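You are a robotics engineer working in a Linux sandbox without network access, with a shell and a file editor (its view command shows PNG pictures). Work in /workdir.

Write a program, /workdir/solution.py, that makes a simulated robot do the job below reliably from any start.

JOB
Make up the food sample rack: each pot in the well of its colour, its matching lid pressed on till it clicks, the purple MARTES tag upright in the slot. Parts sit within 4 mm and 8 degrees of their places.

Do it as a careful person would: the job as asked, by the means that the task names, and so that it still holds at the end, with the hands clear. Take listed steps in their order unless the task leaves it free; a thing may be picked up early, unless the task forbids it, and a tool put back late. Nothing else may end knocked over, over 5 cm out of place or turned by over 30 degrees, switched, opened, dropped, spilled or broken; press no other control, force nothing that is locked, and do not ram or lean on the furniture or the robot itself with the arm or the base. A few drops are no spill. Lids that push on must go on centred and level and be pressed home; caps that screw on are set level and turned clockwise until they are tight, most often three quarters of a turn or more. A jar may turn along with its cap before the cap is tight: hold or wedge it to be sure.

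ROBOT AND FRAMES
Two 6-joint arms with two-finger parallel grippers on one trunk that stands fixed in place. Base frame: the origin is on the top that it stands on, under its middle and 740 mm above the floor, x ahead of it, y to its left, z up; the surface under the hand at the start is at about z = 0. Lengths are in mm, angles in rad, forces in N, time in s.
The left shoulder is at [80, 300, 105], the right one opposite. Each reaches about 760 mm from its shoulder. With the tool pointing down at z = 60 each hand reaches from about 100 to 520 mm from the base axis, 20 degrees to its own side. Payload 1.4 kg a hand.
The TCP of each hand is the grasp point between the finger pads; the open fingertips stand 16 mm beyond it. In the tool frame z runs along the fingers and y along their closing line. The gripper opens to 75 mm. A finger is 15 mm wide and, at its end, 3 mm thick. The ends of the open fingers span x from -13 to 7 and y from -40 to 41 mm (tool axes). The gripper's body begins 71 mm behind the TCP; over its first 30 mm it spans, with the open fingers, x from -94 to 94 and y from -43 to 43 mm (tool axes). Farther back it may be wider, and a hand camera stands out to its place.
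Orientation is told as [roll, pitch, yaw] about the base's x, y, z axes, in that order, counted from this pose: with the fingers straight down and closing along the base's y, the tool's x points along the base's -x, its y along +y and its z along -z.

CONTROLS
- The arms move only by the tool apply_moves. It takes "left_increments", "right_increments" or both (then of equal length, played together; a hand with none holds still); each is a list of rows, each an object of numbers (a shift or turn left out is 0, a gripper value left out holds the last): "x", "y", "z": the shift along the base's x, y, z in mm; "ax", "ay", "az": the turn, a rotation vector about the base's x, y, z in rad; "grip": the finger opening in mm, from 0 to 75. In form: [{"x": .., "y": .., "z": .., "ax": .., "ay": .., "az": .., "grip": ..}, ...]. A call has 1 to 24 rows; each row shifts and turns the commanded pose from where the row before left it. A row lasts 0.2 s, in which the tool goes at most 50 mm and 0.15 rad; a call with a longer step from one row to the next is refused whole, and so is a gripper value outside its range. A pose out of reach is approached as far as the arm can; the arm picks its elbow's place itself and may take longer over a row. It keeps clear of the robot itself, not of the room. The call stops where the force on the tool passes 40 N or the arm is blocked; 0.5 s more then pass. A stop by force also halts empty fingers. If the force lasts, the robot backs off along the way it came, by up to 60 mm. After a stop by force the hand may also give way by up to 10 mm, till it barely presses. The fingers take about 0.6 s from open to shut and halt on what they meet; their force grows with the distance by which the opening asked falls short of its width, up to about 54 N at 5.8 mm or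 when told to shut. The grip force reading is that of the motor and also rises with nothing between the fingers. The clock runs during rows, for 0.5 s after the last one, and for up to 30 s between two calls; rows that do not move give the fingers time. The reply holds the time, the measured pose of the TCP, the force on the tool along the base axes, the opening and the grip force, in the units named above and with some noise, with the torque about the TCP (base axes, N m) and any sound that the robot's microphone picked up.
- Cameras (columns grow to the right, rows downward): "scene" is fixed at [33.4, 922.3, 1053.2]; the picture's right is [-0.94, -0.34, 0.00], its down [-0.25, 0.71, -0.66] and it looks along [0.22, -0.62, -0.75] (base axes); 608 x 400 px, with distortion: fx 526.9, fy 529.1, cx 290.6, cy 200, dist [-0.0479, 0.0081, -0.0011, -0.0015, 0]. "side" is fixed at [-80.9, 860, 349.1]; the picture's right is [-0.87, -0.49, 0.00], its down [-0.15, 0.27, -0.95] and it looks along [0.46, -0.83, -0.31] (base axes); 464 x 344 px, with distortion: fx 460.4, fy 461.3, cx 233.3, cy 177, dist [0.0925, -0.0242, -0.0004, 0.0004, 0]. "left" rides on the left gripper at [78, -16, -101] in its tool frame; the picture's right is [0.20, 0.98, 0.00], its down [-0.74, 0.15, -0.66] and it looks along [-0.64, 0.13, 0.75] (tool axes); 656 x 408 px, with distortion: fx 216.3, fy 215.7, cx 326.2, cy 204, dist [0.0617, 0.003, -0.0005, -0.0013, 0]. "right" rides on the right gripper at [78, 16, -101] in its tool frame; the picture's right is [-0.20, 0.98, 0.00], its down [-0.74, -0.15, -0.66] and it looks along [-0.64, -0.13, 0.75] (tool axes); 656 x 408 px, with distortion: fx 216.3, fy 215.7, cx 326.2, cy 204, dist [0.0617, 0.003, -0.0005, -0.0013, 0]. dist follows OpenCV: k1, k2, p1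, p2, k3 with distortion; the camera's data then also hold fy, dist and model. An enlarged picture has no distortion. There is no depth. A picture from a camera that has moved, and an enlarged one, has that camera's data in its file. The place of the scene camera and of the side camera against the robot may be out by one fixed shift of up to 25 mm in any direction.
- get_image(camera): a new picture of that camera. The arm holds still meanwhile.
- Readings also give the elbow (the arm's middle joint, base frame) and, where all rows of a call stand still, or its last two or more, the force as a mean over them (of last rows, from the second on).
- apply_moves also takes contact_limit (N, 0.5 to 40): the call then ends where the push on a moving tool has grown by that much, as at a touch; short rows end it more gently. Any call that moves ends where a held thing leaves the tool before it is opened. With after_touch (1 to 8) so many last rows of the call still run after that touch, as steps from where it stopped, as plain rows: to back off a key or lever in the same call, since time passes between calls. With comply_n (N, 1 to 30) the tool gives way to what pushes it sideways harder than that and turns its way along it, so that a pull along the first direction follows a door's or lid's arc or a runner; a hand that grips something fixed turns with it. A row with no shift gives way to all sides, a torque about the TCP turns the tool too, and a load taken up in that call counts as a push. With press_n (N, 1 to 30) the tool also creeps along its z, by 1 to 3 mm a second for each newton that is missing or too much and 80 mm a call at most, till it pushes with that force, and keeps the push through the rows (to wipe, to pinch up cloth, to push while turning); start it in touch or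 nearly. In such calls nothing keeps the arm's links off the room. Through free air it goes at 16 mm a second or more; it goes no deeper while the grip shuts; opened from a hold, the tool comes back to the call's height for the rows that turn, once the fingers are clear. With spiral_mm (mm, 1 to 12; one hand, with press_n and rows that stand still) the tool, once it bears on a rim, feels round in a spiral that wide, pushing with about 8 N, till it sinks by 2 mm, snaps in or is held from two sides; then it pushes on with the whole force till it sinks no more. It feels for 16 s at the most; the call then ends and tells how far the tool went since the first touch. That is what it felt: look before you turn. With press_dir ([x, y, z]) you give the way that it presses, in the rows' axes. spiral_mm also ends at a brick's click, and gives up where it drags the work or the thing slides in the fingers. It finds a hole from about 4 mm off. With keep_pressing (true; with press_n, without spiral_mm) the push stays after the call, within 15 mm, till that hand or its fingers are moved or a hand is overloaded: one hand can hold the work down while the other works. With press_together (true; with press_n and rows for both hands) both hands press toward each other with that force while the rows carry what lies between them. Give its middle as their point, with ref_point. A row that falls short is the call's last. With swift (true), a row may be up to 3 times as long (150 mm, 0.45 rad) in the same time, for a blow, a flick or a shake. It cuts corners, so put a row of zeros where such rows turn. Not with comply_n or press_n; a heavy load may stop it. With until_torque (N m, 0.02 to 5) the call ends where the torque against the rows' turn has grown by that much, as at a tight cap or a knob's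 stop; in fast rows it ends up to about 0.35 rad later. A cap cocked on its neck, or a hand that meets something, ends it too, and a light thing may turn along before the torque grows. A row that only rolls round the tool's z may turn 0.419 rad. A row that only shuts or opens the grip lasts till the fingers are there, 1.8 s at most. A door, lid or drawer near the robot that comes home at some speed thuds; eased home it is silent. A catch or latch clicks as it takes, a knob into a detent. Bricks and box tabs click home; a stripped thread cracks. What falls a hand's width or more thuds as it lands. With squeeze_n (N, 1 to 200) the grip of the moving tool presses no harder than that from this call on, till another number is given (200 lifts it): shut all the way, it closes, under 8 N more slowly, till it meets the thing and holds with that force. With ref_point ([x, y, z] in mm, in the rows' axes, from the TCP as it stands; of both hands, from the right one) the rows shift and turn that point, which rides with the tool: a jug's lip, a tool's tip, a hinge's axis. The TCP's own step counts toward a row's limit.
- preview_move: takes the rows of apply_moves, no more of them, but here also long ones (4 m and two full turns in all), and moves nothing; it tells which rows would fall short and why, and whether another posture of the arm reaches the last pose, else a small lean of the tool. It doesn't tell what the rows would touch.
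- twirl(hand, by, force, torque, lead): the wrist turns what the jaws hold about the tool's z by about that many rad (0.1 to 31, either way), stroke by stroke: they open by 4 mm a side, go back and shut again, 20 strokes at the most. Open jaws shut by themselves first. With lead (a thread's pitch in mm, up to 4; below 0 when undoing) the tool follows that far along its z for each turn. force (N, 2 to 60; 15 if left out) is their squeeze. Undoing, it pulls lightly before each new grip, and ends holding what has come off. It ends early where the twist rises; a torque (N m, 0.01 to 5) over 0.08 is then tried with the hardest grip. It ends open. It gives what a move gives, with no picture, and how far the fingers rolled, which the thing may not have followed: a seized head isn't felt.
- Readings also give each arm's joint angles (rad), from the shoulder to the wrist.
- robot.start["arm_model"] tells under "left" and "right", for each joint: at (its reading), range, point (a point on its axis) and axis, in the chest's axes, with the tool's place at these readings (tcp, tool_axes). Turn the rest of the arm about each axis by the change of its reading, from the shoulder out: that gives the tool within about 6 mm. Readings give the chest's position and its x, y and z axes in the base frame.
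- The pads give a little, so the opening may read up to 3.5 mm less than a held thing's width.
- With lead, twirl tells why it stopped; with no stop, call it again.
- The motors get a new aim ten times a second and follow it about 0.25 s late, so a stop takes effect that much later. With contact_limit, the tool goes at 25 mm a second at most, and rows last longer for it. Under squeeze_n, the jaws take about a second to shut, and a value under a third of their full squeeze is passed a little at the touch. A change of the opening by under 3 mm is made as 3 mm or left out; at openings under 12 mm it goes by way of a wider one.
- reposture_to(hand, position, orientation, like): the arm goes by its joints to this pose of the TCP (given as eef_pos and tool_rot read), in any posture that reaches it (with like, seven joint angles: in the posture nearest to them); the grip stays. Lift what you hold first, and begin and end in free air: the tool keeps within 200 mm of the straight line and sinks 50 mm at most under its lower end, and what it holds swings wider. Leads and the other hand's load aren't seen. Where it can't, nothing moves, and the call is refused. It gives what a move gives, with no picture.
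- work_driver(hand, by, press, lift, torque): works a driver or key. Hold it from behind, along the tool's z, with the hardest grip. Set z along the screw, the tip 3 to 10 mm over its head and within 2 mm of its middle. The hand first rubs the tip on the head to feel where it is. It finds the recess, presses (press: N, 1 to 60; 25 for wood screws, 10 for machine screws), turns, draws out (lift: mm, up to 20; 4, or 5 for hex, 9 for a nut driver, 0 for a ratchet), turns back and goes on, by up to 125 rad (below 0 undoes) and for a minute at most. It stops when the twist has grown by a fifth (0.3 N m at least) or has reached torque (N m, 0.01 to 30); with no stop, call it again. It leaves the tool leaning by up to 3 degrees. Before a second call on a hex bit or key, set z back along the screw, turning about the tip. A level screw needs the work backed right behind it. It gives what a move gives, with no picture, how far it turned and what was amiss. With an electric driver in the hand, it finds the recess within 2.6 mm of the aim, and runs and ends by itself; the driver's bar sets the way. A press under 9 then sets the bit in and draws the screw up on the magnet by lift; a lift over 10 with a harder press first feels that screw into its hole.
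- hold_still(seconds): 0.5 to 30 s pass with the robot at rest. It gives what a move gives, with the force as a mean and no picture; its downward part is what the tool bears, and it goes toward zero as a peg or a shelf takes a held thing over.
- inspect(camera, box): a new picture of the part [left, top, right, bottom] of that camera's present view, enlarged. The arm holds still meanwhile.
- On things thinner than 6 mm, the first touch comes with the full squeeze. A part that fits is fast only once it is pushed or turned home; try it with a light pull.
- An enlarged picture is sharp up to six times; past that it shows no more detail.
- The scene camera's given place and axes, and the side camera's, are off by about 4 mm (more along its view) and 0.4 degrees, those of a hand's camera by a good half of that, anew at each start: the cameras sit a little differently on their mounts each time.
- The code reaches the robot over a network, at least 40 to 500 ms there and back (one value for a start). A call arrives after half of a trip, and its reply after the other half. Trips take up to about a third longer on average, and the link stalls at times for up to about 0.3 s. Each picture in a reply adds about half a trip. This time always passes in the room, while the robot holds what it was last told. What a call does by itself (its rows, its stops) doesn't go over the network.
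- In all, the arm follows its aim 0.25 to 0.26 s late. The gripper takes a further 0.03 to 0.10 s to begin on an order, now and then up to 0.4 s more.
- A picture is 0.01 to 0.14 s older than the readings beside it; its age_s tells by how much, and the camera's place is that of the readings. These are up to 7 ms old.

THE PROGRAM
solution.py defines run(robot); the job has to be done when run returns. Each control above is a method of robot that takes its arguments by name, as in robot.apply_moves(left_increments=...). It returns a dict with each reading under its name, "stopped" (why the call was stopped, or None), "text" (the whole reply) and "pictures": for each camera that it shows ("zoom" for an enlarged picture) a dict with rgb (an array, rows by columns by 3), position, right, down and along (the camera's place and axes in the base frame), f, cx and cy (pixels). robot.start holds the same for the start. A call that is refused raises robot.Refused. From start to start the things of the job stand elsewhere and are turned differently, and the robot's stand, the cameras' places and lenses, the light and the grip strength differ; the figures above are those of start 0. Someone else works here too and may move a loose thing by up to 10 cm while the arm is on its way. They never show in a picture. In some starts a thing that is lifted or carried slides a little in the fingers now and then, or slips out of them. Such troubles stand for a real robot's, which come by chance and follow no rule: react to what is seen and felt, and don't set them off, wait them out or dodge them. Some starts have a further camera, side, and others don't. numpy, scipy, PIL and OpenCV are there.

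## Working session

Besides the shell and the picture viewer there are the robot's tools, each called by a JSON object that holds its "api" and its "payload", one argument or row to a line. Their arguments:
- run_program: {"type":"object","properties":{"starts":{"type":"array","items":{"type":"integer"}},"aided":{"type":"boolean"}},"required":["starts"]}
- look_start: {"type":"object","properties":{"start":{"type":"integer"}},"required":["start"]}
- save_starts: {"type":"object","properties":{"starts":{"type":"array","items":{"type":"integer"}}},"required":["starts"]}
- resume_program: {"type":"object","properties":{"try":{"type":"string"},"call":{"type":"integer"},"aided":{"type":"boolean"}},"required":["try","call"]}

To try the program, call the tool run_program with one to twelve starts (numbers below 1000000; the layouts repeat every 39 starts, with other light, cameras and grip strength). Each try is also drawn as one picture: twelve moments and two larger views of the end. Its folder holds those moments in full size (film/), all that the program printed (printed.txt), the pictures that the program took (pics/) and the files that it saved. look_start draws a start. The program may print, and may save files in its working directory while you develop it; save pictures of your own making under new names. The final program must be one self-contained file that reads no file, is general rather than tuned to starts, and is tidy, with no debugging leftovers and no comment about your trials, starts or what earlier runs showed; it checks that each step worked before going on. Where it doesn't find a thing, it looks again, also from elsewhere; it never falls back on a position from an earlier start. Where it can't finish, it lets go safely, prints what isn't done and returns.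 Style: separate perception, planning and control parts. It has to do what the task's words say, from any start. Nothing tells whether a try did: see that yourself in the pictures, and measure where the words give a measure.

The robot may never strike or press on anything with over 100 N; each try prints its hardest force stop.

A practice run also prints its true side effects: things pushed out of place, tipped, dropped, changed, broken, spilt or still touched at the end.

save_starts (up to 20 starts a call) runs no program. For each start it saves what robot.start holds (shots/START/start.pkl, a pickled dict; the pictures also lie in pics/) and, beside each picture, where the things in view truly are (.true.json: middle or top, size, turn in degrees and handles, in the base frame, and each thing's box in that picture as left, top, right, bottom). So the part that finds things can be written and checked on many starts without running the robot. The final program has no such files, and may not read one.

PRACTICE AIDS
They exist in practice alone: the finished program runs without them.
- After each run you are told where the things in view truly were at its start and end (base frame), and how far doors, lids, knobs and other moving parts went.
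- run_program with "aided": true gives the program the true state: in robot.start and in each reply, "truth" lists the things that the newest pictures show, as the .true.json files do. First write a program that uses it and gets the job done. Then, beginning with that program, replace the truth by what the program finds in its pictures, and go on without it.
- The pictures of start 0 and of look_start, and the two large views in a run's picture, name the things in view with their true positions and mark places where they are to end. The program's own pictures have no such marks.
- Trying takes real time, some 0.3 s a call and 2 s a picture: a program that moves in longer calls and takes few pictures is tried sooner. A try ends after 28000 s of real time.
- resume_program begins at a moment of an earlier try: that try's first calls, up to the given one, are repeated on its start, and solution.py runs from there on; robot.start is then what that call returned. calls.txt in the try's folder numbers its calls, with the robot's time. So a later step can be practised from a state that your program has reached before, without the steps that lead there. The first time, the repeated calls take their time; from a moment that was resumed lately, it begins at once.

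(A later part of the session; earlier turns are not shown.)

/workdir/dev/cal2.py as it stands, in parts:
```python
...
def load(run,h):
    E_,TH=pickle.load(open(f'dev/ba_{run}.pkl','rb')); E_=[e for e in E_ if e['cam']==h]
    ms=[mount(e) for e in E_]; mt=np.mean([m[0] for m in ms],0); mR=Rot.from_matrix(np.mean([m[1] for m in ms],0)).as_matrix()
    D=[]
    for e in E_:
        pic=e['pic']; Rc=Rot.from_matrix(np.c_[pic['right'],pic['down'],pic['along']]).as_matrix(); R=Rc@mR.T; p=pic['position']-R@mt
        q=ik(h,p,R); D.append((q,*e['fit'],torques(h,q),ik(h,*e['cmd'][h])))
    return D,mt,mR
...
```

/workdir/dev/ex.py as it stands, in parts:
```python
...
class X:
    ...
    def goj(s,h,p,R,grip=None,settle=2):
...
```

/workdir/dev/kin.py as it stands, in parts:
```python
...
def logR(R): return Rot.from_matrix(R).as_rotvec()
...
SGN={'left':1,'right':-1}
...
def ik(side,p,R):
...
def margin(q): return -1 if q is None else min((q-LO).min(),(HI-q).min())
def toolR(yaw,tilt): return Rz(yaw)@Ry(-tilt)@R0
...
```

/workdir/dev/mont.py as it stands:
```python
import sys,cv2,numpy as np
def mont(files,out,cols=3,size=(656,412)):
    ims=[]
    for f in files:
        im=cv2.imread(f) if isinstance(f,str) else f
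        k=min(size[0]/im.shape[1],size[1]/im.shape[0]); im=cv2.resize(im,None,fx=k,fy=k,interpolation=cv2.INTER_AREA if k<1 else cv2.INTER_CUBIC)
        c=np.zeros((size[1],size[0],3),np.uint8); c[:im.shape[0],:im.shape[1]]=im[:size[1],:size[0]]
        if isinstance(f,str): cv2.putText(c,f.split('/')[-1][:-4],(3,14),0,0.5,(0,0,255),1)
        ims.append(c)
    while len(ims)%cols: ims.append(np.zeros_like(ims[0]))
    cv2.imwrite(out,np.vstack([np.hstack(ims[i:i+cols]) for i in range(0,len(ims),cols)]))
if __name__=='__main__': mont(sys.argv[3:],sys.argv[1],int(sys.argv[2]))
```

```bash
cd /workdir; r=$(ls -d runs/*start0 | tail -1); echo $r; tail -n +8 $r/log.txt | cut -c1-170; python3 dev/mont.py dev/m1.png 3 $r/pics/*zoom.png
```

```text
runs/008_start0
   [-0.3 -0.2  0. ] [-0.17 -0.16  0.01] [0.5 1.5 0.2] 20.4
   [-0.5  0.2 -0.2] [ 0.01  0.46 -0.13] [1.  1.3 0.4] 21.2
   [ 1.1  0.6 -0.4] [ 0.08 -0.15  0.23] [-0.   0.6  0.8] 21.9
   [ 0.4  0.9 -0.4] [ 0.08 -0.02  0.18] [-0.4 -0.3  1.2] 22.7
   [0.1 0.4 0.1] [0.13 0.   0.08] [-0.4 -0.8  1.1] 23.5
   [-0.   0.   0.2] [ 0.13  0.   -0.03] [-0.4 -0.8  0.9] 24.2
right goj [ 256.1 -246.7  120. ] err [1.8 0.9 1.1] [-0.09 -0.18  0.02] dq [ 3.  4. -7. -1.  2.  3.] F [0.4, 1.8, 1.1] None []
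   [-0.8  0.1 -0.1] [-0.12 -0.13  0.02] [-0.9 -1.  -1. ] 27.0
   [-1.2 -0.7 -1. ] [ 0.03  0.41 -0.07] [ 0.3 -0.3  0. ] 28.1
   [-0.5 -0.3 -0.9] [ 0.02  0.2  -0.03] [0.9 0.  0.9] 29.3
   [ 0.4 -0.2  0.2] [0.1  0.05 0.08] [0.5 0.2 0.7] 30.5
   [0.7 0.7 0.3] [ 0.21 -0.15  0.08] [-0.1 -0.5  0.4] 31.6
   [0.7 0.8 0.3] [-0.16 -0.29  0.11] [-0.8 -1.3  0.1] 32.8
right goj [372.  -67.4 120. ] err [ 1.3  0.5 -1.9] [-0.03  0.05  0.17] dq [ 0.  6. -1. -4. -1. -3.] F [1.6, 1.1, 1.0] None []
   [ 0.1  0.2 -1.8] [-0.24  0.2   0.26] [-1.4 -0.8  3.7] 35.9
   [-0.3  0.1  0. ] [-0.03  0.05 -0.23] [-1.1 -0.9  3.7] 36.6
   [-0.4 -0.1  0.5] [-0.08  0.15 -0.23] [-0.7 -0.9  3.2] 37.4
   [-0.2 -0.2  0.6] [-0.   -0.    0.17] [-0.5 -0.7  2.6] 38.2
   [ 0.  -0.2  0.9] [ 0.11 -0.2   0.06] [-0.6 -0.6  1.7] 39.0
   [-0.4 -0.9  0.4] [ 0.03 -0.05  0.06] [-0.2  0.3  1.3] 39.7
right goj [ 341.  -104.1  120. ] err [-0.6 -0.5 -0.4] [-0.41  0.17  0.  ] dq [ 1.  5. -4.  6.  3.  1.] F [0.9, 1.2, 0.4] None []
   [ 0.3  0.2 -0.4] [-0.03  0.05 -0.17] [0.3 0.3 0.8] 42.2
   [ 0.3  0.2 -0.4] [-0.03  0.05 -0.17] [-0.   0.1  1.2] 43.4
   [-0.1  0.5 -0.1] [ 0.26 -0.12  0.32] [ 0.1 -0.4  1.3] 44.6
   [-0.4 -0.1  0.1] [0.13 0.   0.19] [ 0.5 -0.3  1.2] 45.7
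   [-0.4 -0.1  0.1] [0.13 0.   0.19] [ 0.9 -0.2  1.1] 46.9
   [ 0.1 -0.1  1.2] [-0.17 -0.16 -0.27] [ 0.8 -0.1 -0.1] 48.1
right goj [331.5 -63.  120. ] err [-1.5  0.2  2. ] [ 0.06 -0.1   0.34] dq [ 4. -5. -0.  4.  0. -4.] F [-1.4, -1.0, -0.6] None []
   [ 0.5 -0.9 -1.5] [-0.22  0.4   0.06] [ 1.1  0.7 -0.5] 50.0
   [-0.   0.9 -1.3] [ 0.03 -0.18 -0.24] [ 1.1 -0.2  0.8] 51.0
   [ 0.1 -0.3 -1. ] [-0.21  0.15 -0.37] [1.1 0.2 1.8] 51.7
   [-0.3  0.2 -0.9] [-0.28  0.04  0.01] [ 1.4 -0.   2.7] 52.5
   [0.4 0.2 0.3] [ 0.08 -0.02  0.36] [ 1.1 -0.2  2.4] 53.3
   [1.4 0.8 0.7] [ 0.31 -0.09 -0.01] [-0.3 -1.   1.7] 54.1
right goj [ 372.4 -249.5  120. ] err [-2.2 -0.7 -2.7] [-0.41  0.17  0.  ] dq [ 2. -3. 15. -6.  6.  0.] F [1.4, 1.7, 0.2] None []
   [-0.1  0.3  1.4] [-0.02 -0.2   0.03] [2.3 0.5 1.3] 57.2
   [0.6 0.3 1.2] [-0.02 -0.2  -0.02] [1.6 0.2 0.1] 58.4
   [0.2 0.1 0.3] [ 0.14  0.34 -0.06] [ 1.4  0.2 -0.2] 59.6
   [ 1.4  0.2 -0.8] [ 0.23 -0.07 -0.14] [-0.   0.   0.6] 60.7
   [ 0.8 -0.1 -0.4] [ 0.08 -0.02  0.24] [-0.8  0.2  1. ] 61.9
   [-0.4  0.8 -0.2] [ 0.18  0.03 -0.02] [-0.5 -0.6  1.2] 63.1
right goj [ 378.6 -243.3  120. ] err [-0.5  0.1 -0.5] [ 0.18  0.03 -0.02] dq [-3. -3.  5. -3. -5. -1.] F [-1.1, -0.1, -0.8] None []
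   [-0.5  0.1 -0.3] [-0.13 -0.    0.15] [ 1.  -0.2  0.8] 65.0
   [-0.5 -0.1  0. ] [-0.07 -0.1   0.15] [ 1.5 -0.   0.8] 65.8
   [-0.5 -0.1  0. ] [-0.07 -0.1   0.15] [2.  0.1 0.8] 66.5
   [0.5 0.5 0. ] [ 0.03 -0.05 -0.34] [ 1.6 -0.4  0.8] 67.3
   [ 0.7 -0.6  0.4] [-0.07  0.36  0.02] [0.9 0.2 0.4] 68.1
   [ 1.1 -0.2 -0.1] [-0.02 -0.08  0.05] [-0.2  0.4  0.5] 68.8
right goj [ 359.4 -214.9  120. ] err [-0.6  0.8 -0.6] [0.17 0.16 0.27] dq [ 2.  2.  2.  0. -3. -3.] F [0.7, -0.3, 1.6] None []
   [-0.5  0.2 -0.3] [-0.24  0.2  -0.08] [ 1.2 -0.9  0.9] 71.2
   [ 0.5 -0.5 -0.6] [-0.18 -0.03 -0.09] [ 0.7 -0.4  1.5] 72.3
   [ 0.3 -0.  -0.6] [-0.18 -0.03 -0.09] [ 0.5 -0.4  2.1] 73.5
   [-0.   0.1  0.5] [ 0.31 -0.09 -0.01] [ 0.5 -0.4  1.6] 74.7
   [-0.6  0.2  0.5] [ 0.22  0.06 -0.01] [ 1.2 -0.6  1.1] 75.8
   [-0.4 -0.1  0.5] [-0.22 -0.06  0.01] [ 1.6 -0.5  0.6] 77.0
100 0 0 right hand would fall short: row 1 (row 1: the arm would meet the robot's body; short by 71.0 mm and 0.157 rad; no clear posture reaches the last pose from here; 
100 0 0.2 right hand would fall short: row 1 (row 1: the arm would meet the robot's body; short by 89.0 mm and 0.192 rad; no clear posture reaches the last pose from here
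100 0.8 0 right hand would fall short: row 1 (row 1: the arm would meet the robot's body; short by 56.0 mm and 0.087 rad; no clear posture reaches the last pose from here
100 0.8 0.2 right hand would fall short: row 1 (row 1: the arm would meet the robot's body; short by 65.0 mm and 0.07 rad; no clear posture reaches the last pose from her
100 1.4 0 right hand would fall short: row 1 (row 1: the arm would meet the robot's body; short by 35.0 mm and 0.14 rad; no clear posture reaches the last pose from here;
100 1.4 0.2 right hand would fall short: row 1 (row 1: the arm would meet the robot's body; short by 43.0 mm and 0.157 rad; no clear posture reaches the last pose from he
130 0 0 right hand would fall short: row 1 (row 1: the arm would meet the robot's body; short by 44.0 mm and 0.105 rad; no clear posture reaches the last pose from here; 
130 0 0.2 right hand would fall short: row 1 (row 1: the arm would meet the robot's body; short by 63.0 mm and 0.157 rad; no clear posture reaches the last pose from here
130 0.8 0 every row is in reach
130 0.8 0.2 right hand would fall short: row 1 (row 1: the arm would meet the robot's body; short by 13.0 mm and 0.017 rad; another posture of the arm reaches the last po
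130 1.4 0 every row is in reach
130 1.4 0.2 every row is in reach
160 0 0 right hand would fall short: row 1 (row 1: the arm would meet the robot's body; short by 8.0 mm and 0.017 rad; no clear posture reaches the last pose from here; i
160 0 0.2 right hand would fall short: row 1 (row 1: the arm would meet the robot's body; short by 34.0 mm and 0.087 rad; no clear posture reaches the last pose from here
160 0.8 0 every row is in reach
160 0.8 0.2 every row is in reach
160 1.4 0 every row is in reach
160 1.4 0.2 every row is in reach
```

View /workdir/dev/m1.png

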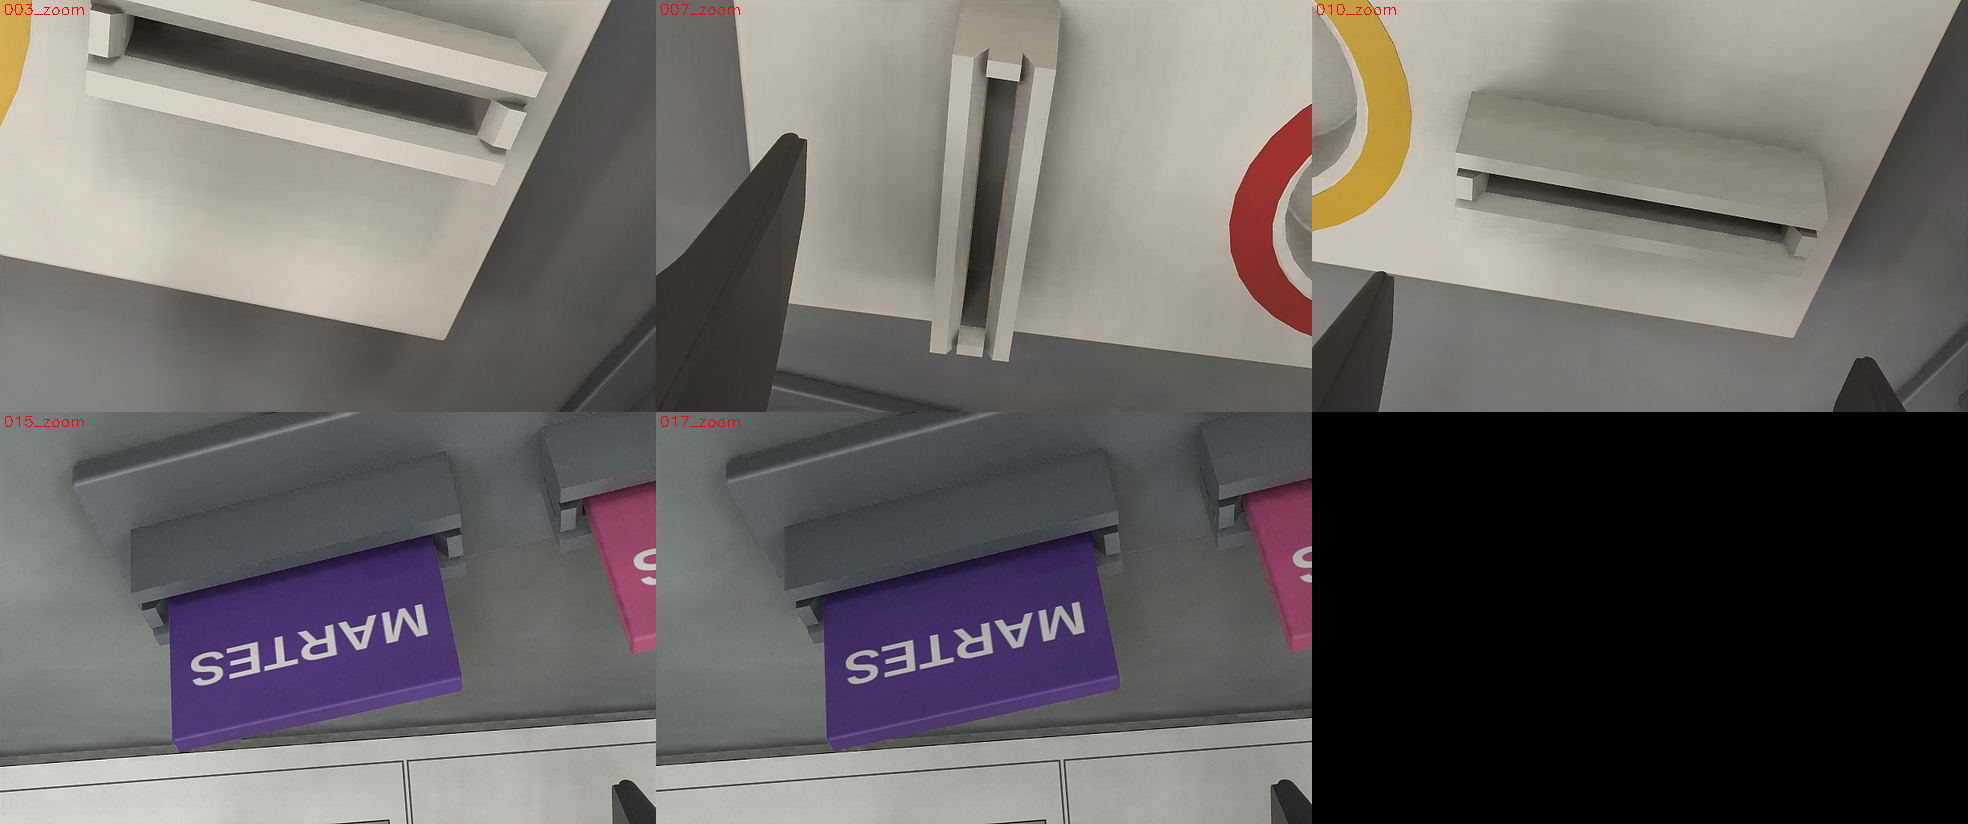

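```bash
cd /workdir; cat > solution.py <<'E'
import sys; sys.path.insert(0,'/workdir/dev')
from ex import *
def run(robot):
    sys.stdout=open('log.txt','w')
    x=X(robot); rng=np.random.default_rng(0); out=[]
    for h in SGN: x.goj(h,[330,300*SGN[h],110],toolR(0,0))
    def row(a,b): return dict(zip(['x','y','z','ax','ay','az'],map(float,np.r_[b[0]-a[0],logR(b[1]@a[1].T)])))
    while len(out)<1400:
        kw={};Q={}
        for h in SGN:
            while True:
                az=rng.uniform(-1.3,1.3); r=rng.uniform(90,200); z=rng.choice([17,45,80,120]); dy=rng.uniform(-1.9,1.9); tilt=rng.uniform(-.5,.35)
                if len(out)>1000: r=rng.uniform(170,380); az=-SGN[h]*rng.uniform(1.2,1.75); tilt=rng.uniform(-.1,.5)
                if len(out)>1000 and h==list(SGN)[len(out)%2]: break
                u=np.array([np.cos(az),np.sin(az),0]); p=np.array([60,300*SGN[h],z])+r*u; R=toolR(az+dy,tilt); q=ik(h,p,R)
                if margin(q)>0.02: break
            if len(out)>1000 and h==list(SGN)[len(out)%2]: continue
            mid=(np.array([60,300*SGN[h],min(z,60)])+260*(np.array([np.cos(az*.6),np.sin(az*.6),0]) if r>200 else u),R if r<=200 else toolR(az*.6+dy,tilt))
            kw[h+'_increments']=[row(x.cmd[h],mid),row(mid,(p,R))]; Q[h]=(q,az,r,z,dy,tilt)
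        o=robot.preview_move(**kw)
        for h in Q: out.append((h,Q[h],o.get(h+' hand would fall short','')))
    pickle.dump(out,open('prev.pkl','wb'))
E
cat > dev/fing0.py <<'E'
import sys,pickle,cv2; sys.path.insert(0,'/workdir/dev')
from kin import *
acc={}
for s in range(39):
    d=pickle.load(open(f'shots/{s}/start.pkl','rb'))
    for h in SGN: acc.setdefault(h,[]).append(d['pictures'][h]['rgb'])
ims=[cv2.resize(np.median(acc[h],0).astype(np.uint8)[140:340,110:560,::-1],None,fx=4,fy=4,interpolation=cv2.INTER_CUBIC) for h in SGN]
im=np.vstack(ims); im=(255*(im/255.)**0.6).astype(np.uint8)
cv2.imwrite('dev/m1.png',im)
E
python3 dev/fing0.py
```

```text
(no output)
```

{"api": "run_program", "payload": {
  "starts": [0],
  "aided": true
}}

```text
start 0: the program ran to its end; ended at 55 s after 901 calls; force stops 0; side effects: none; picture: runs/009_start0/film.png
truly, at the start (base frame, mm): sample rack middle [294.0, 60.0, 22.0], turned 16.0 degrees; lentil sample middle [220.0, 469.0, 29.0], turned -5.0 degrees; fish sample middle [301.0, 245.0, 29.0], turned -63.0 degrees; meat sample middle [405.0, 291.0, 29.0], turned 163.0 degrees; spinach sample middle [495.0, 335.0, 29.0], turned -18.0 degrees; custard sample middle [181.0, 258.0, 29.0], turned 94.0 degrees; tuesday tag middle [519.0, -50.0, 32.0], turned -84.0 degrees; sample lid middle [303.0, -136.0, 7.0], turned 17.0 degrees; sample lid middle [447.0, -151.0, 7.0], turned 150.0 degrees; sample lid middle [358.0, -226.0, 7.0], turned 96.0 degrees; sample lid middle [517.0, -276.0, 7.0], turned -42.0 degrees; sample lid middle [188.0, -195.0, 7.0], turned 145.0 degrees; monday tag middle [502.0, 119.0, 32.0], turned -84.0 degrees; thursday tag middle [511.0, 35.0, 32.0], turned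 -84.0 degrees; tag holder middle [511.0, 35.0, 12.0], turned -84.0 degrees; pot box middle [730.0, -480.0, 65.0], turned -98.0 degrees
truly, at the end (base frame, mm): sample rack middle [294.0, 60.0, 22.0], turned 16.0 degrees; lentil sample middle [220.0, 469.0, 29.0], turned -5.0 degrees; fish sample middle [301.0, 245.0, 29.0], turned -63.0 degrees; meat sample middle [405.0, 291.0, 29.0], turned 163.0 degrees; spinach sample middle [495.0, 335.0, 29.0], turned -18.0 degrees; custard sample middle [181.0, 258.0, 29.0], turned 94.0 degrees; tuesday tag middle [519.0, -50.0, 32.0], turned -84.0 degrees; sample lid middle [303.0, -136.0, 7.0], turned 17.0 degrees; sample lid middle [447.0, -151.0, 7.0], turned 150.0 degrees; sample lid middle [358.0, -226.0, 7.0], turned 96.0 degrees; sample lid middle [517.0, -276.0, 7.0], turned -42.0 degrees; sample lid middle [188.0, -195.0, 7.0], turned 145.0 degrees; monday tag middle [502.0, 119.0, 32.0], turned -84.0 degrees; thursday tag middle [511.0, 35.0, 32.0], turned -84.0 degrees; tag holder middle [511.0, 35.0, 12.0], turned -84.0 degrees; pot box middle [730.0, -480.0, 65.0], turned -98.0 degrees
```

View /workdir/dev/m1.png

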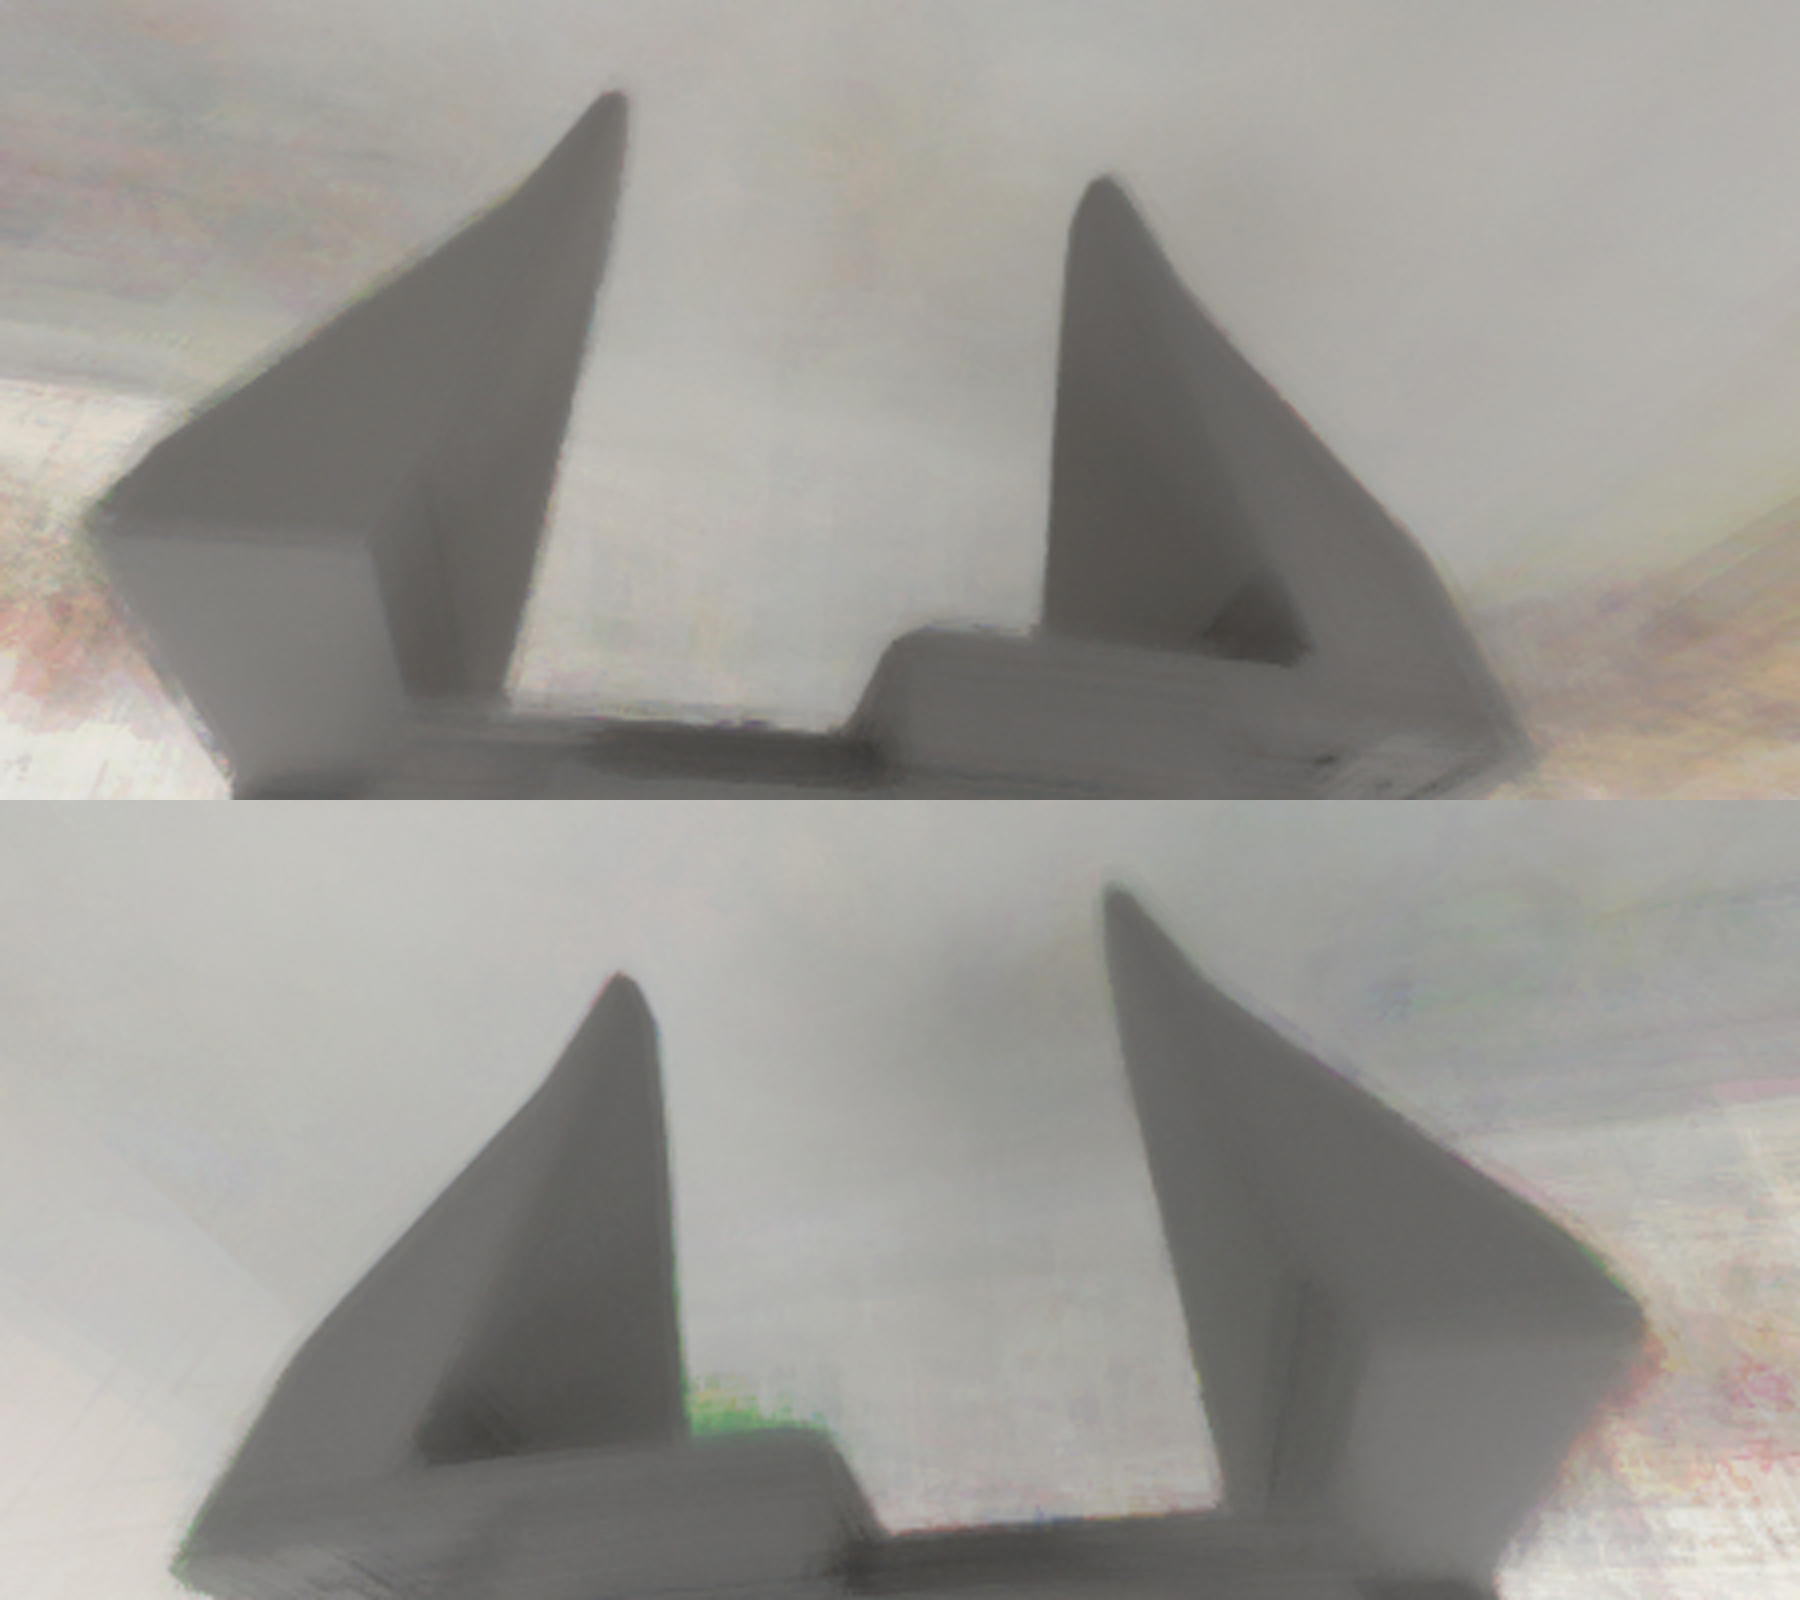

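```bash
cd /workdir; ls; ls dev; cat dev/kin.py; cat dev/ex.py; cat dev/vis0.py
```

```text
dev
pics
runs
shots
solution.py
start0
__pycache__
ba_006_start14.pkl
ba_006_start21.pkl
ba_006_start4.pkl
cal0.py
cal1.py
cal2.py
cal3.py
cal4.py
colstat.py
ex.py
fing0.py
fit_006_start14.pkl
fit_006_start21.pkl
fit_006_start4.pkl
geo0.py
kin.py
kin0.py
m1.png
m2.png
mont.py
overview.py
scene_0.png
scene_12.png
scene_24.png
scene_36.png
vis0.py
import numpy as np
from scipy.spatial.transform import Rotation as Rot
R0=np.diag([-1.,1,-1])
def rpy2R(r): return Rot.from_euler('xyz',r).as_matrix()@R0
def R2rpy(R): return Rot.from_matrix(R@R0.T).as_euler('xyz')
def rv(v): return Rot.from_rotvec(v).as_matrix()
def logR(R): return Rot.from_matrix(R).as_rotvec()
def Rx(a): c,s=np.cos(a),np.sin(a); return np.array([[1,0,0],[0,c,-s],[0,s,c]])
def Ry(a): c,s=np.cos(a),np.sin(a); return np.array([[c,0,s],[0,1,0],[-s,0,c]])
def Rz(a): c,s=np.cos(a),np.sin(a); return np.array([[c,-s,0],[s,c,0],[0,0,1]])
IDX=[0,1,3,4,5,6]
SGN={'left':1,'right':-1}
LO=np.array([-2.58309,-1.53589,0.03491,-1.53589,0.03491,-2.05949]); HI=np.array([3.01942,2.05949,3.05433,1.53589,3.10669,2.05949])
RT=np.array([[0,0,1.],[0,1,0],[-1,0,0]])
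def fk(side,q,pts=False):
    s=SGN[side]
    R=Rz(-s*q[0]); b=np.array([60,300.*s,105]); sh=b+R@[20,0,0]
    R=R@Ry(q[1]); el=sh+R@[0,0,264]
    R=R@Ry(q[2]-np.pi/2); w4=el+R@[245,0,60]
    R=R@Ry(q[3]); w=w4+R@[74,0,0]
    R=R@Rz(s*(q[4]-np.pi/2))@Rx(-s*q[5])
    p=w+R@[166.3,0,-44]
    if pts: return p,R@RT,(sh,el,w4,w)
    return p,R@RT
L1=264.;L2=np.hypot(245,60);A2=np.arctan2(60,245)
def ik(side,p,R):
    s=SGN[side]
    w=p-166.3*R[:,2]-44*R[:,0]-[60,300.*s,105]
    a=np.arctan2(w[1],w[0]); M=Rz(-a)@R@RT.T
    x=M[:,0]; ph=np.arctan2(-x[2],x[0]); q5=np.arcsin(np.clip(x[1],-1,1))
    N=Rz(-q5)@Ry(-ph)@M; q6=np.arctan2(N[2,1],N[1,1])
    r=np.hypot(w[0],w[1])-20-74*np.cos(ph); h=w[2]+74*np.sin(ph); d=np.hypot(r,h)
    c=(L1**2+d*d-L2**2)/(2*L1*d)
    if abs(c)>1: return None
    q2=np.arctan2(r,h)-np.arccos(c)
    f=np.arctan2(-(h-L1*np.cos(q2)),r-L1*np.sin(q2))+A2
    return np.array([-s*a,q2,f-q2+np.pi/2,ph-f,np.pi/2+s*q5,-s*q6])
def margin(q): return -1 if q is None else min((q-LO).min(),(HI-q).min())
def toolR(yaw,tilt): return Rz(yaw)@Ry(-tilt)@R0
def project(pic,P):
    P=np.atleast_2d(P)-pic['position']; x=P@pic['right'];y=P@pic['down'];z=P@pic['along']
    x=x/z;y=y/z
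    k1,k2,p1,p2,k3=pic.get('dist',np.zeros(5)); r2=x*x+y*y; g=1+r2*(k1+r2*(k2+r2*k3))
    xd=x*g+2*p1*x*y+p2*(r2+2*x*x); yd=y*g+p1*(r2+2*y*y)+2*p2*x*y
    return np.c_[pic['f']*xd+pic['cx'],pic.get('fy',pic['f'])*yd+pic['cy']]
from kin import *
import pickle
class X:
    def __init__(s,robot):
        s.r=robot; s.last=robot.start; s.log=[]
        s.cmd={h:s.pose(h) for h in SGN}
    def pose(s,h): return np.array(s.last[h+'_eef_pos']),rpy2R(s.last[h+'_tool_rot'])
    def q(s,h): return np.array(s.last[h+'_joint angles'])[IDX]
    def rows(s,h,p,R,step=40,grip=None):
        p0,Rc=s.cmd[h]; w=logR(R@Rc.T); d=np.array(p)-p0
        n=int(max(1,np.ceil(np.linalg.norm(d)/step),np.ceil(np.linalg.norm(w)/0.14)))
        row=dict(zip(['x','y','z','ax','ay','az'],map(float,np.r_[d,w]/n)))
        if grip is not None: row['grip']=grip
        s.cmd[h]=(np.array(p,float),R)
        return [row]*n
    def go(s,h,p,R,step=40,grip=None,settle=2,**kw):
        rows=s.rows(h,p,R,step,grip)+[{}]*settle
        while rows:
            s.last=s.r.apply_moves(**{h+'_increments':rows[:24]},**kw); rows=rows[24:]
        pp,RR=s.pose(h)
        print(h,'go',np.round(p,1),'err',np.round(pp-p,1),np.round(np.degrees(logR(RR@R.T)),2),'F',s.last[h+'_ft_force'],s.last['stopped'],[k for k in s.last if 'reach' in k or 'sound' in k])
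    def pic(s,cam,box=None):
        r=s.r.get_image(camera=cam) if box is None else s.r.inspect(camera=cam,box=[int(v) for v in box])
        p=list(r['pictures'].values())[0]
        s.log.append(dict(cam=cam,box=box,pic=p,truth=r.get('truth'),state={k:v for k,v in s.last.items() if k not in('pictures','truth')},cmd=dict(s.cmd)))
        return p
    def save(s): pickle.dump(s.log,open('log.pkl','wb'))
    def goj(s,h,p,R,grip=None,settle=2):
        q0=ik(h,*s.cmd[h]); q1=ik(h,np.array(p,float),R)
        n=1
        while True:
            P=[fk(h,q0+(q1-q0)*t) for t in np.linspace(0,1,n+1)]
            D=[np.r_[b[0]-a[0],logR(b[1]@a[1].T)] for a,b in zip(P,P[1:])]
            if max(np.linalg.norm(d[:3]) for d in D)<45 and max(np.linalg.norm(d[3:]) for d in D)<0.14: break
            n+=1
        rows=[dict(zip(['x','y','z','ax','ay','az'],map(float,d))) for d in D]+[{}]*settle
        if grip is not None: rows[0]['grip']=grip
        s.cmd[h]=(np.array(p,float),R)
        while rows:
            s.last=s.r.apply_moves(**{h+'_increments':rows[:24]}); rows=rows[24:]
        pp,RR=s.pose(h)
        print(h,'goj',np.round(p,1),'err',np.round(pp-p,1),np.round(np.degrees(logR(RR@R.T)),2),'dq',np.round(1000*(s.q(h)-q1)),'F',s.last[h+'_ft_force'],s.last['stopped'],[k for k in s.last if 'reach' in k or 'sound' in k])
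import cv2
from kin import *
from scipy.optimize import least_squares, minimize
HUES={'red':(359,11,.45),'orange':(22,10,.5),'yellow':(46,12,.45),'green':(135,25,.25),'blue':(220,18,.33),'purple':(265,20,.35),
 'meat':(10,10,.35),'lentil':(24,10,.35),'custard':(45,12,.3),'spinach':(112,28,.25),'fish':(42,22,.1)}
FOOD={'red':'meat','orange':'lentil','yellow':'custard','green':'spinach','blue':'fish'}
WELLS={'orange':(-80,40),'blue':(0,40),'red':(80,40),'green':(-80,-40),'yellow':(0,-40)}
class View:
    def __init__(s,pic):
        f=pic['rgb'].astype(np.float32); a=f[::4,::4].reshape(-1,3); v=a.max(1); sat=(v-a.min(1))/np.maximum(v,1)
        m=(sat<0.25)&(v>90)&(v<220); g=np.median(a[m]/a[m].mean(1,keepdims=True),0)
        s.rgb=f/g; s.hsv=cv2.cvtColor(cv2.GaussianBlur(s.rgb,(0,0),0.7),cv2.COLOR_RGB2HSV); s.pic=pic
        s.R=Rot.from_matrix(np.c_[pic['right'],pic['down'],pic['along']]).as_matrix(); s.t=np.array(pic['position'],float); s.m={}
    def mask(s,c):
        if c not in s.m:
            h,t,sm=HUES[c]; H,S,V=cv2.split(s.hsv)
            s.m[c]=((np.abs((H-h+180)%360-180)<t)&(S>sm)&(V>(170 if c=='fish' else 40))).astype(np.float32)
        return s.m[c]
    def proj(s,P,R=None,t=None):
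        R=s.R if R is None else R; t=s.t if t is None else t; p=s.pic
        C=(P-t)@R; z=np.maximum(C[:,2],1e-3); x=np.clip(C[:,0]/z,-3,3);y=np.clip(C[:,1]/z,-3,3)
        k1,k2,p1,p2,k3=p.get('dist',np.zeros(5)); r2=x*x+y*y; g=1+r2*(k1+r2*k2)
        return np.c_[p['f']*(x*g+2*p1*x*y+p2*(r2+2*x*x))+p['cx'],p.get('fy',p['f'])*(y*g+p1*(r2+2*y*y)+2*p2*x*y)+p['cy']]+OFF
OFF=0.
def samp(img,U):
    U=U.astype(np.float32); return cv2.remap(img,U[...,0],U[...,1],cv2.INTER_LINEAR,borderMode=cv2.BORDER_REPLICATE)
G=dict(rz=24.,ri=28.,ro=36.,lt=28.,lb=28.,lz=14.,lz0=0.,fr=22.,fz=51.,br=24.5,b0=18.,b1=40.)
def curves(kind,col,pos,yaw,eye,g=G):
    "list of (radius name, z name, centre xy, angles, inward, colour)"
    a=np.linspace(0,2*np.pi,48,endpoint=False); out=[]
    if kind=='rack':
        for c,w in WELLS.items():
            o=(Rz(yaw)@[*w,0])[:2]
            out+=[('ro','rz',o,a,'in',c),('ri','rz',o,a,'out',c)]
        return out
    d=eye[:2]-pos; o=np.zeros(2); face=lambda r:(np.cos(a)*d[0]+np.sin(a)*d[1]-r)/np.linalg.norm(eye-[*pos,20])
    if kind=='lid': return [('lt','lz',o,a[face(28)<-0.05],'in',col),('lb','lz0',o,a[face(28)>0.1],'in',col)]
    return [('fr','fz',o,a[face(22)<0.0],'in',FOOD[col]),('br','b0',o,a[face(24.5)>0.25],'up',col),('br','b1',o,a[face(24.5)>0.25],'down',col)]
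def pts(cv,pos,g=G):
    r,z,o,a,_,_=cv; return np.c_[pos[0]+o[0]+g[r]*np.cos(a),pos[1]+o[1]+g[r]*np.sin(a),np.full(len(a),g[z])]
def search(v,cv,pos,L,g=G):
    a=cv[3]
    if not len(a): return None
    P=pts(cv,pos,g); rad=np.c_[np.cos(a),np.sin(a),0*a]; T=np.c_[-np.sin(a),np.cos(a),0*a]
    D={'in':-rad,'out':rad,'up':0*rad+[0,0,1],'down':0*rad-[0,0,1]}[cv[4]]
    u=v.proj(P); t=v.proj(P+0.1*T)-u; n=np.c_[t[:,1],-t[:,0]]/np.maximum(np.linalg.norm(t,axis=1),1e-9)[:,None]
    k=((v.proj(P+D)-u)*n).sum(1); n*=-np.sign(k)[:,None]
    S=np.arange(-L-2,L+2.01,.5); U=u[:,None]+n[:,None]*S[None,:,None]
    C=samp(v.rgb,U); M=samp(v.mask(cv[5]),U)
    st=np.linalg.norm(C[:,5:-1]-C[:,1:-5],axis=2) # centres S[3:-3]
    sc=st[:,1:-1]*M[:,:-8]*(1-0.8*M[:,8:])*np.exp(-0.5*(S[4:-4]/L)**2)*(st[:,1:-1]>=st[:,:-2])*(st[:,1:-1]>=st[:,2:])
    j=sc.argmax(1); i=np.arange(len(a)); y0,y1,y2=st[i,j],st[i,j+1],st[i,j+2]
    s=S[4+j]+0.25*(y0-y2)/np.minimum(y0-2*y1+y2,-1e-6)
    h,w=v.rgb.shape[:2]
    out=C[i,j+8]
    ok=(sc[i,j]>8)&(u[:,0]>4)&(u[:,0]<w-5)&(u[:,1]>4)&(u[:,1]<h-5)&(out.max(1)>80)&(np.abs(k)>0.25)&((P-v.t)@v.R[:,2]>20)
    if not ok.any(): return None
    return (cv[0],cv[1],cv[2],a[ok],cv[4],cv[5]),(u+n*s[:,None])[ok],n[ok]
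def things(truth,view0=None):
    out=[]
    for t in truth:
        p=np.array(t['centre'][:2],float)
        if t['name']=='sample rack': out.append(['rack',None,p,np.radians(t['yaw'])])
        elif t['name']=='sample lid': out.append(['lid',None,p,0])
        elif t['name'].endswith('sample'): out.append(['pot',{v:k for k,v in FOOD.items()}[t['name'].split()[0]],p,0])
    return out
def coarse(v,TH):
    P={c:[] for c in WELLS}
    a=np.linspace(0,6.28,12,endpoint=False); cir=np.c_[np.cos(a),np.sin(a),0*a]
    for k,c,p,y in TH:
        if k=='rack':
            for c,w in WELLS.items(): P[c].append(cir*32+Rz(y)@[*w,24]+[*p,0])
        elif k=='lid': P[c].append(cir*20+[*p,14])
    P={c:np.vstack(P[c]) for c in P}
    x=np.zeros(3)
    for sg in(14,6,3):
        B={c:np.pad(cv2.GaussianBlur(v.mask(c),(0,0),sg),1) for c in P}
        def f(x):
            R=rv(x)@v.R; return -sum(np.sqrt(samp(B[c],v.proj(P[c],R)[None]+1)).sum() for c in P)
        x=minimize(f,x,method='Nelder-Mead',options=dict(initial_simplex=x+np.vstack([np.zeros(3),np.eye(3)*sg/400]),xatol=1e-3,fatol=.01)).x
    v.R=rv(x)@v.R
def fitview(v,TH,Ls=(8,5,3,2),g=G):
    for L in Ls:
        M=[(i,m) for i,(k,c,p,y) in enumerate(TH) for cv in curves(k,c,p,y,v.t,g) for m in [search(v,cv,p,L,g)] if m]
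        if not M: return None
        P=np.vstack([pts(m[0],TH[i][2],g) for i,m in M]); U=np.vstack([m[1] for i,m in M]); N=np.vstack([m[2] for i,m in M])
        f=lambda x:np.r_[((v.proj(P,rv(x[3:])@v.R,v.t+x[:3])-U)*N).sum(1),x[:3]/20,x[3:]*5]
        r=least_squares(f,np.zeros(6),loss='cauchy',f_scale=L/4,x_scale=[1,1,1,.005,.005,.005])
        v.R=rv(r.x[3:])@v.R; v.t=v.t+r.x[:3]
    return M,r.fun[:-6],np.linalg.inv(r.jac.T@r.jac)
def draw(v,TH,M=None,g=G,k=2):
    im=cv2.resize(np.clip(v.rgb,0,255).astype(np.uint8)[:,:,::-1],None,fx=k,fy=k,interpolation=cv2.INTER_CUBIC)
    for kk,c,p,y in TH:
        for cv in curves(kk,c,p,y,v.t,g):
            if len(cv[3]):
                for u in v.proj(pts(cv,p,g)): cv2.circle(im,tuple(np.int32((u+.5)*k)),1,(255,0,255),-1)
    for i,m in M or []:
        for u in m[1]: cv2.circle(im,tuple(np.int32((u+.5)*k)),1,(0,255,0),-1)
    return im
def lidcolours(TH,scene):
    v=View(scene)
    L=[t for t in TH if t[0]=='lid']; from scipy.optimize import linear_sum_assignment
    cols=list(WELLS); C=np.array([[samp(cv2.GaussianBlur(v.mask(c),(0,0),8),v.proj(np.array([[*t[2],10]]))[None])[0,0] for c in cols] for t in L])
    return C
```

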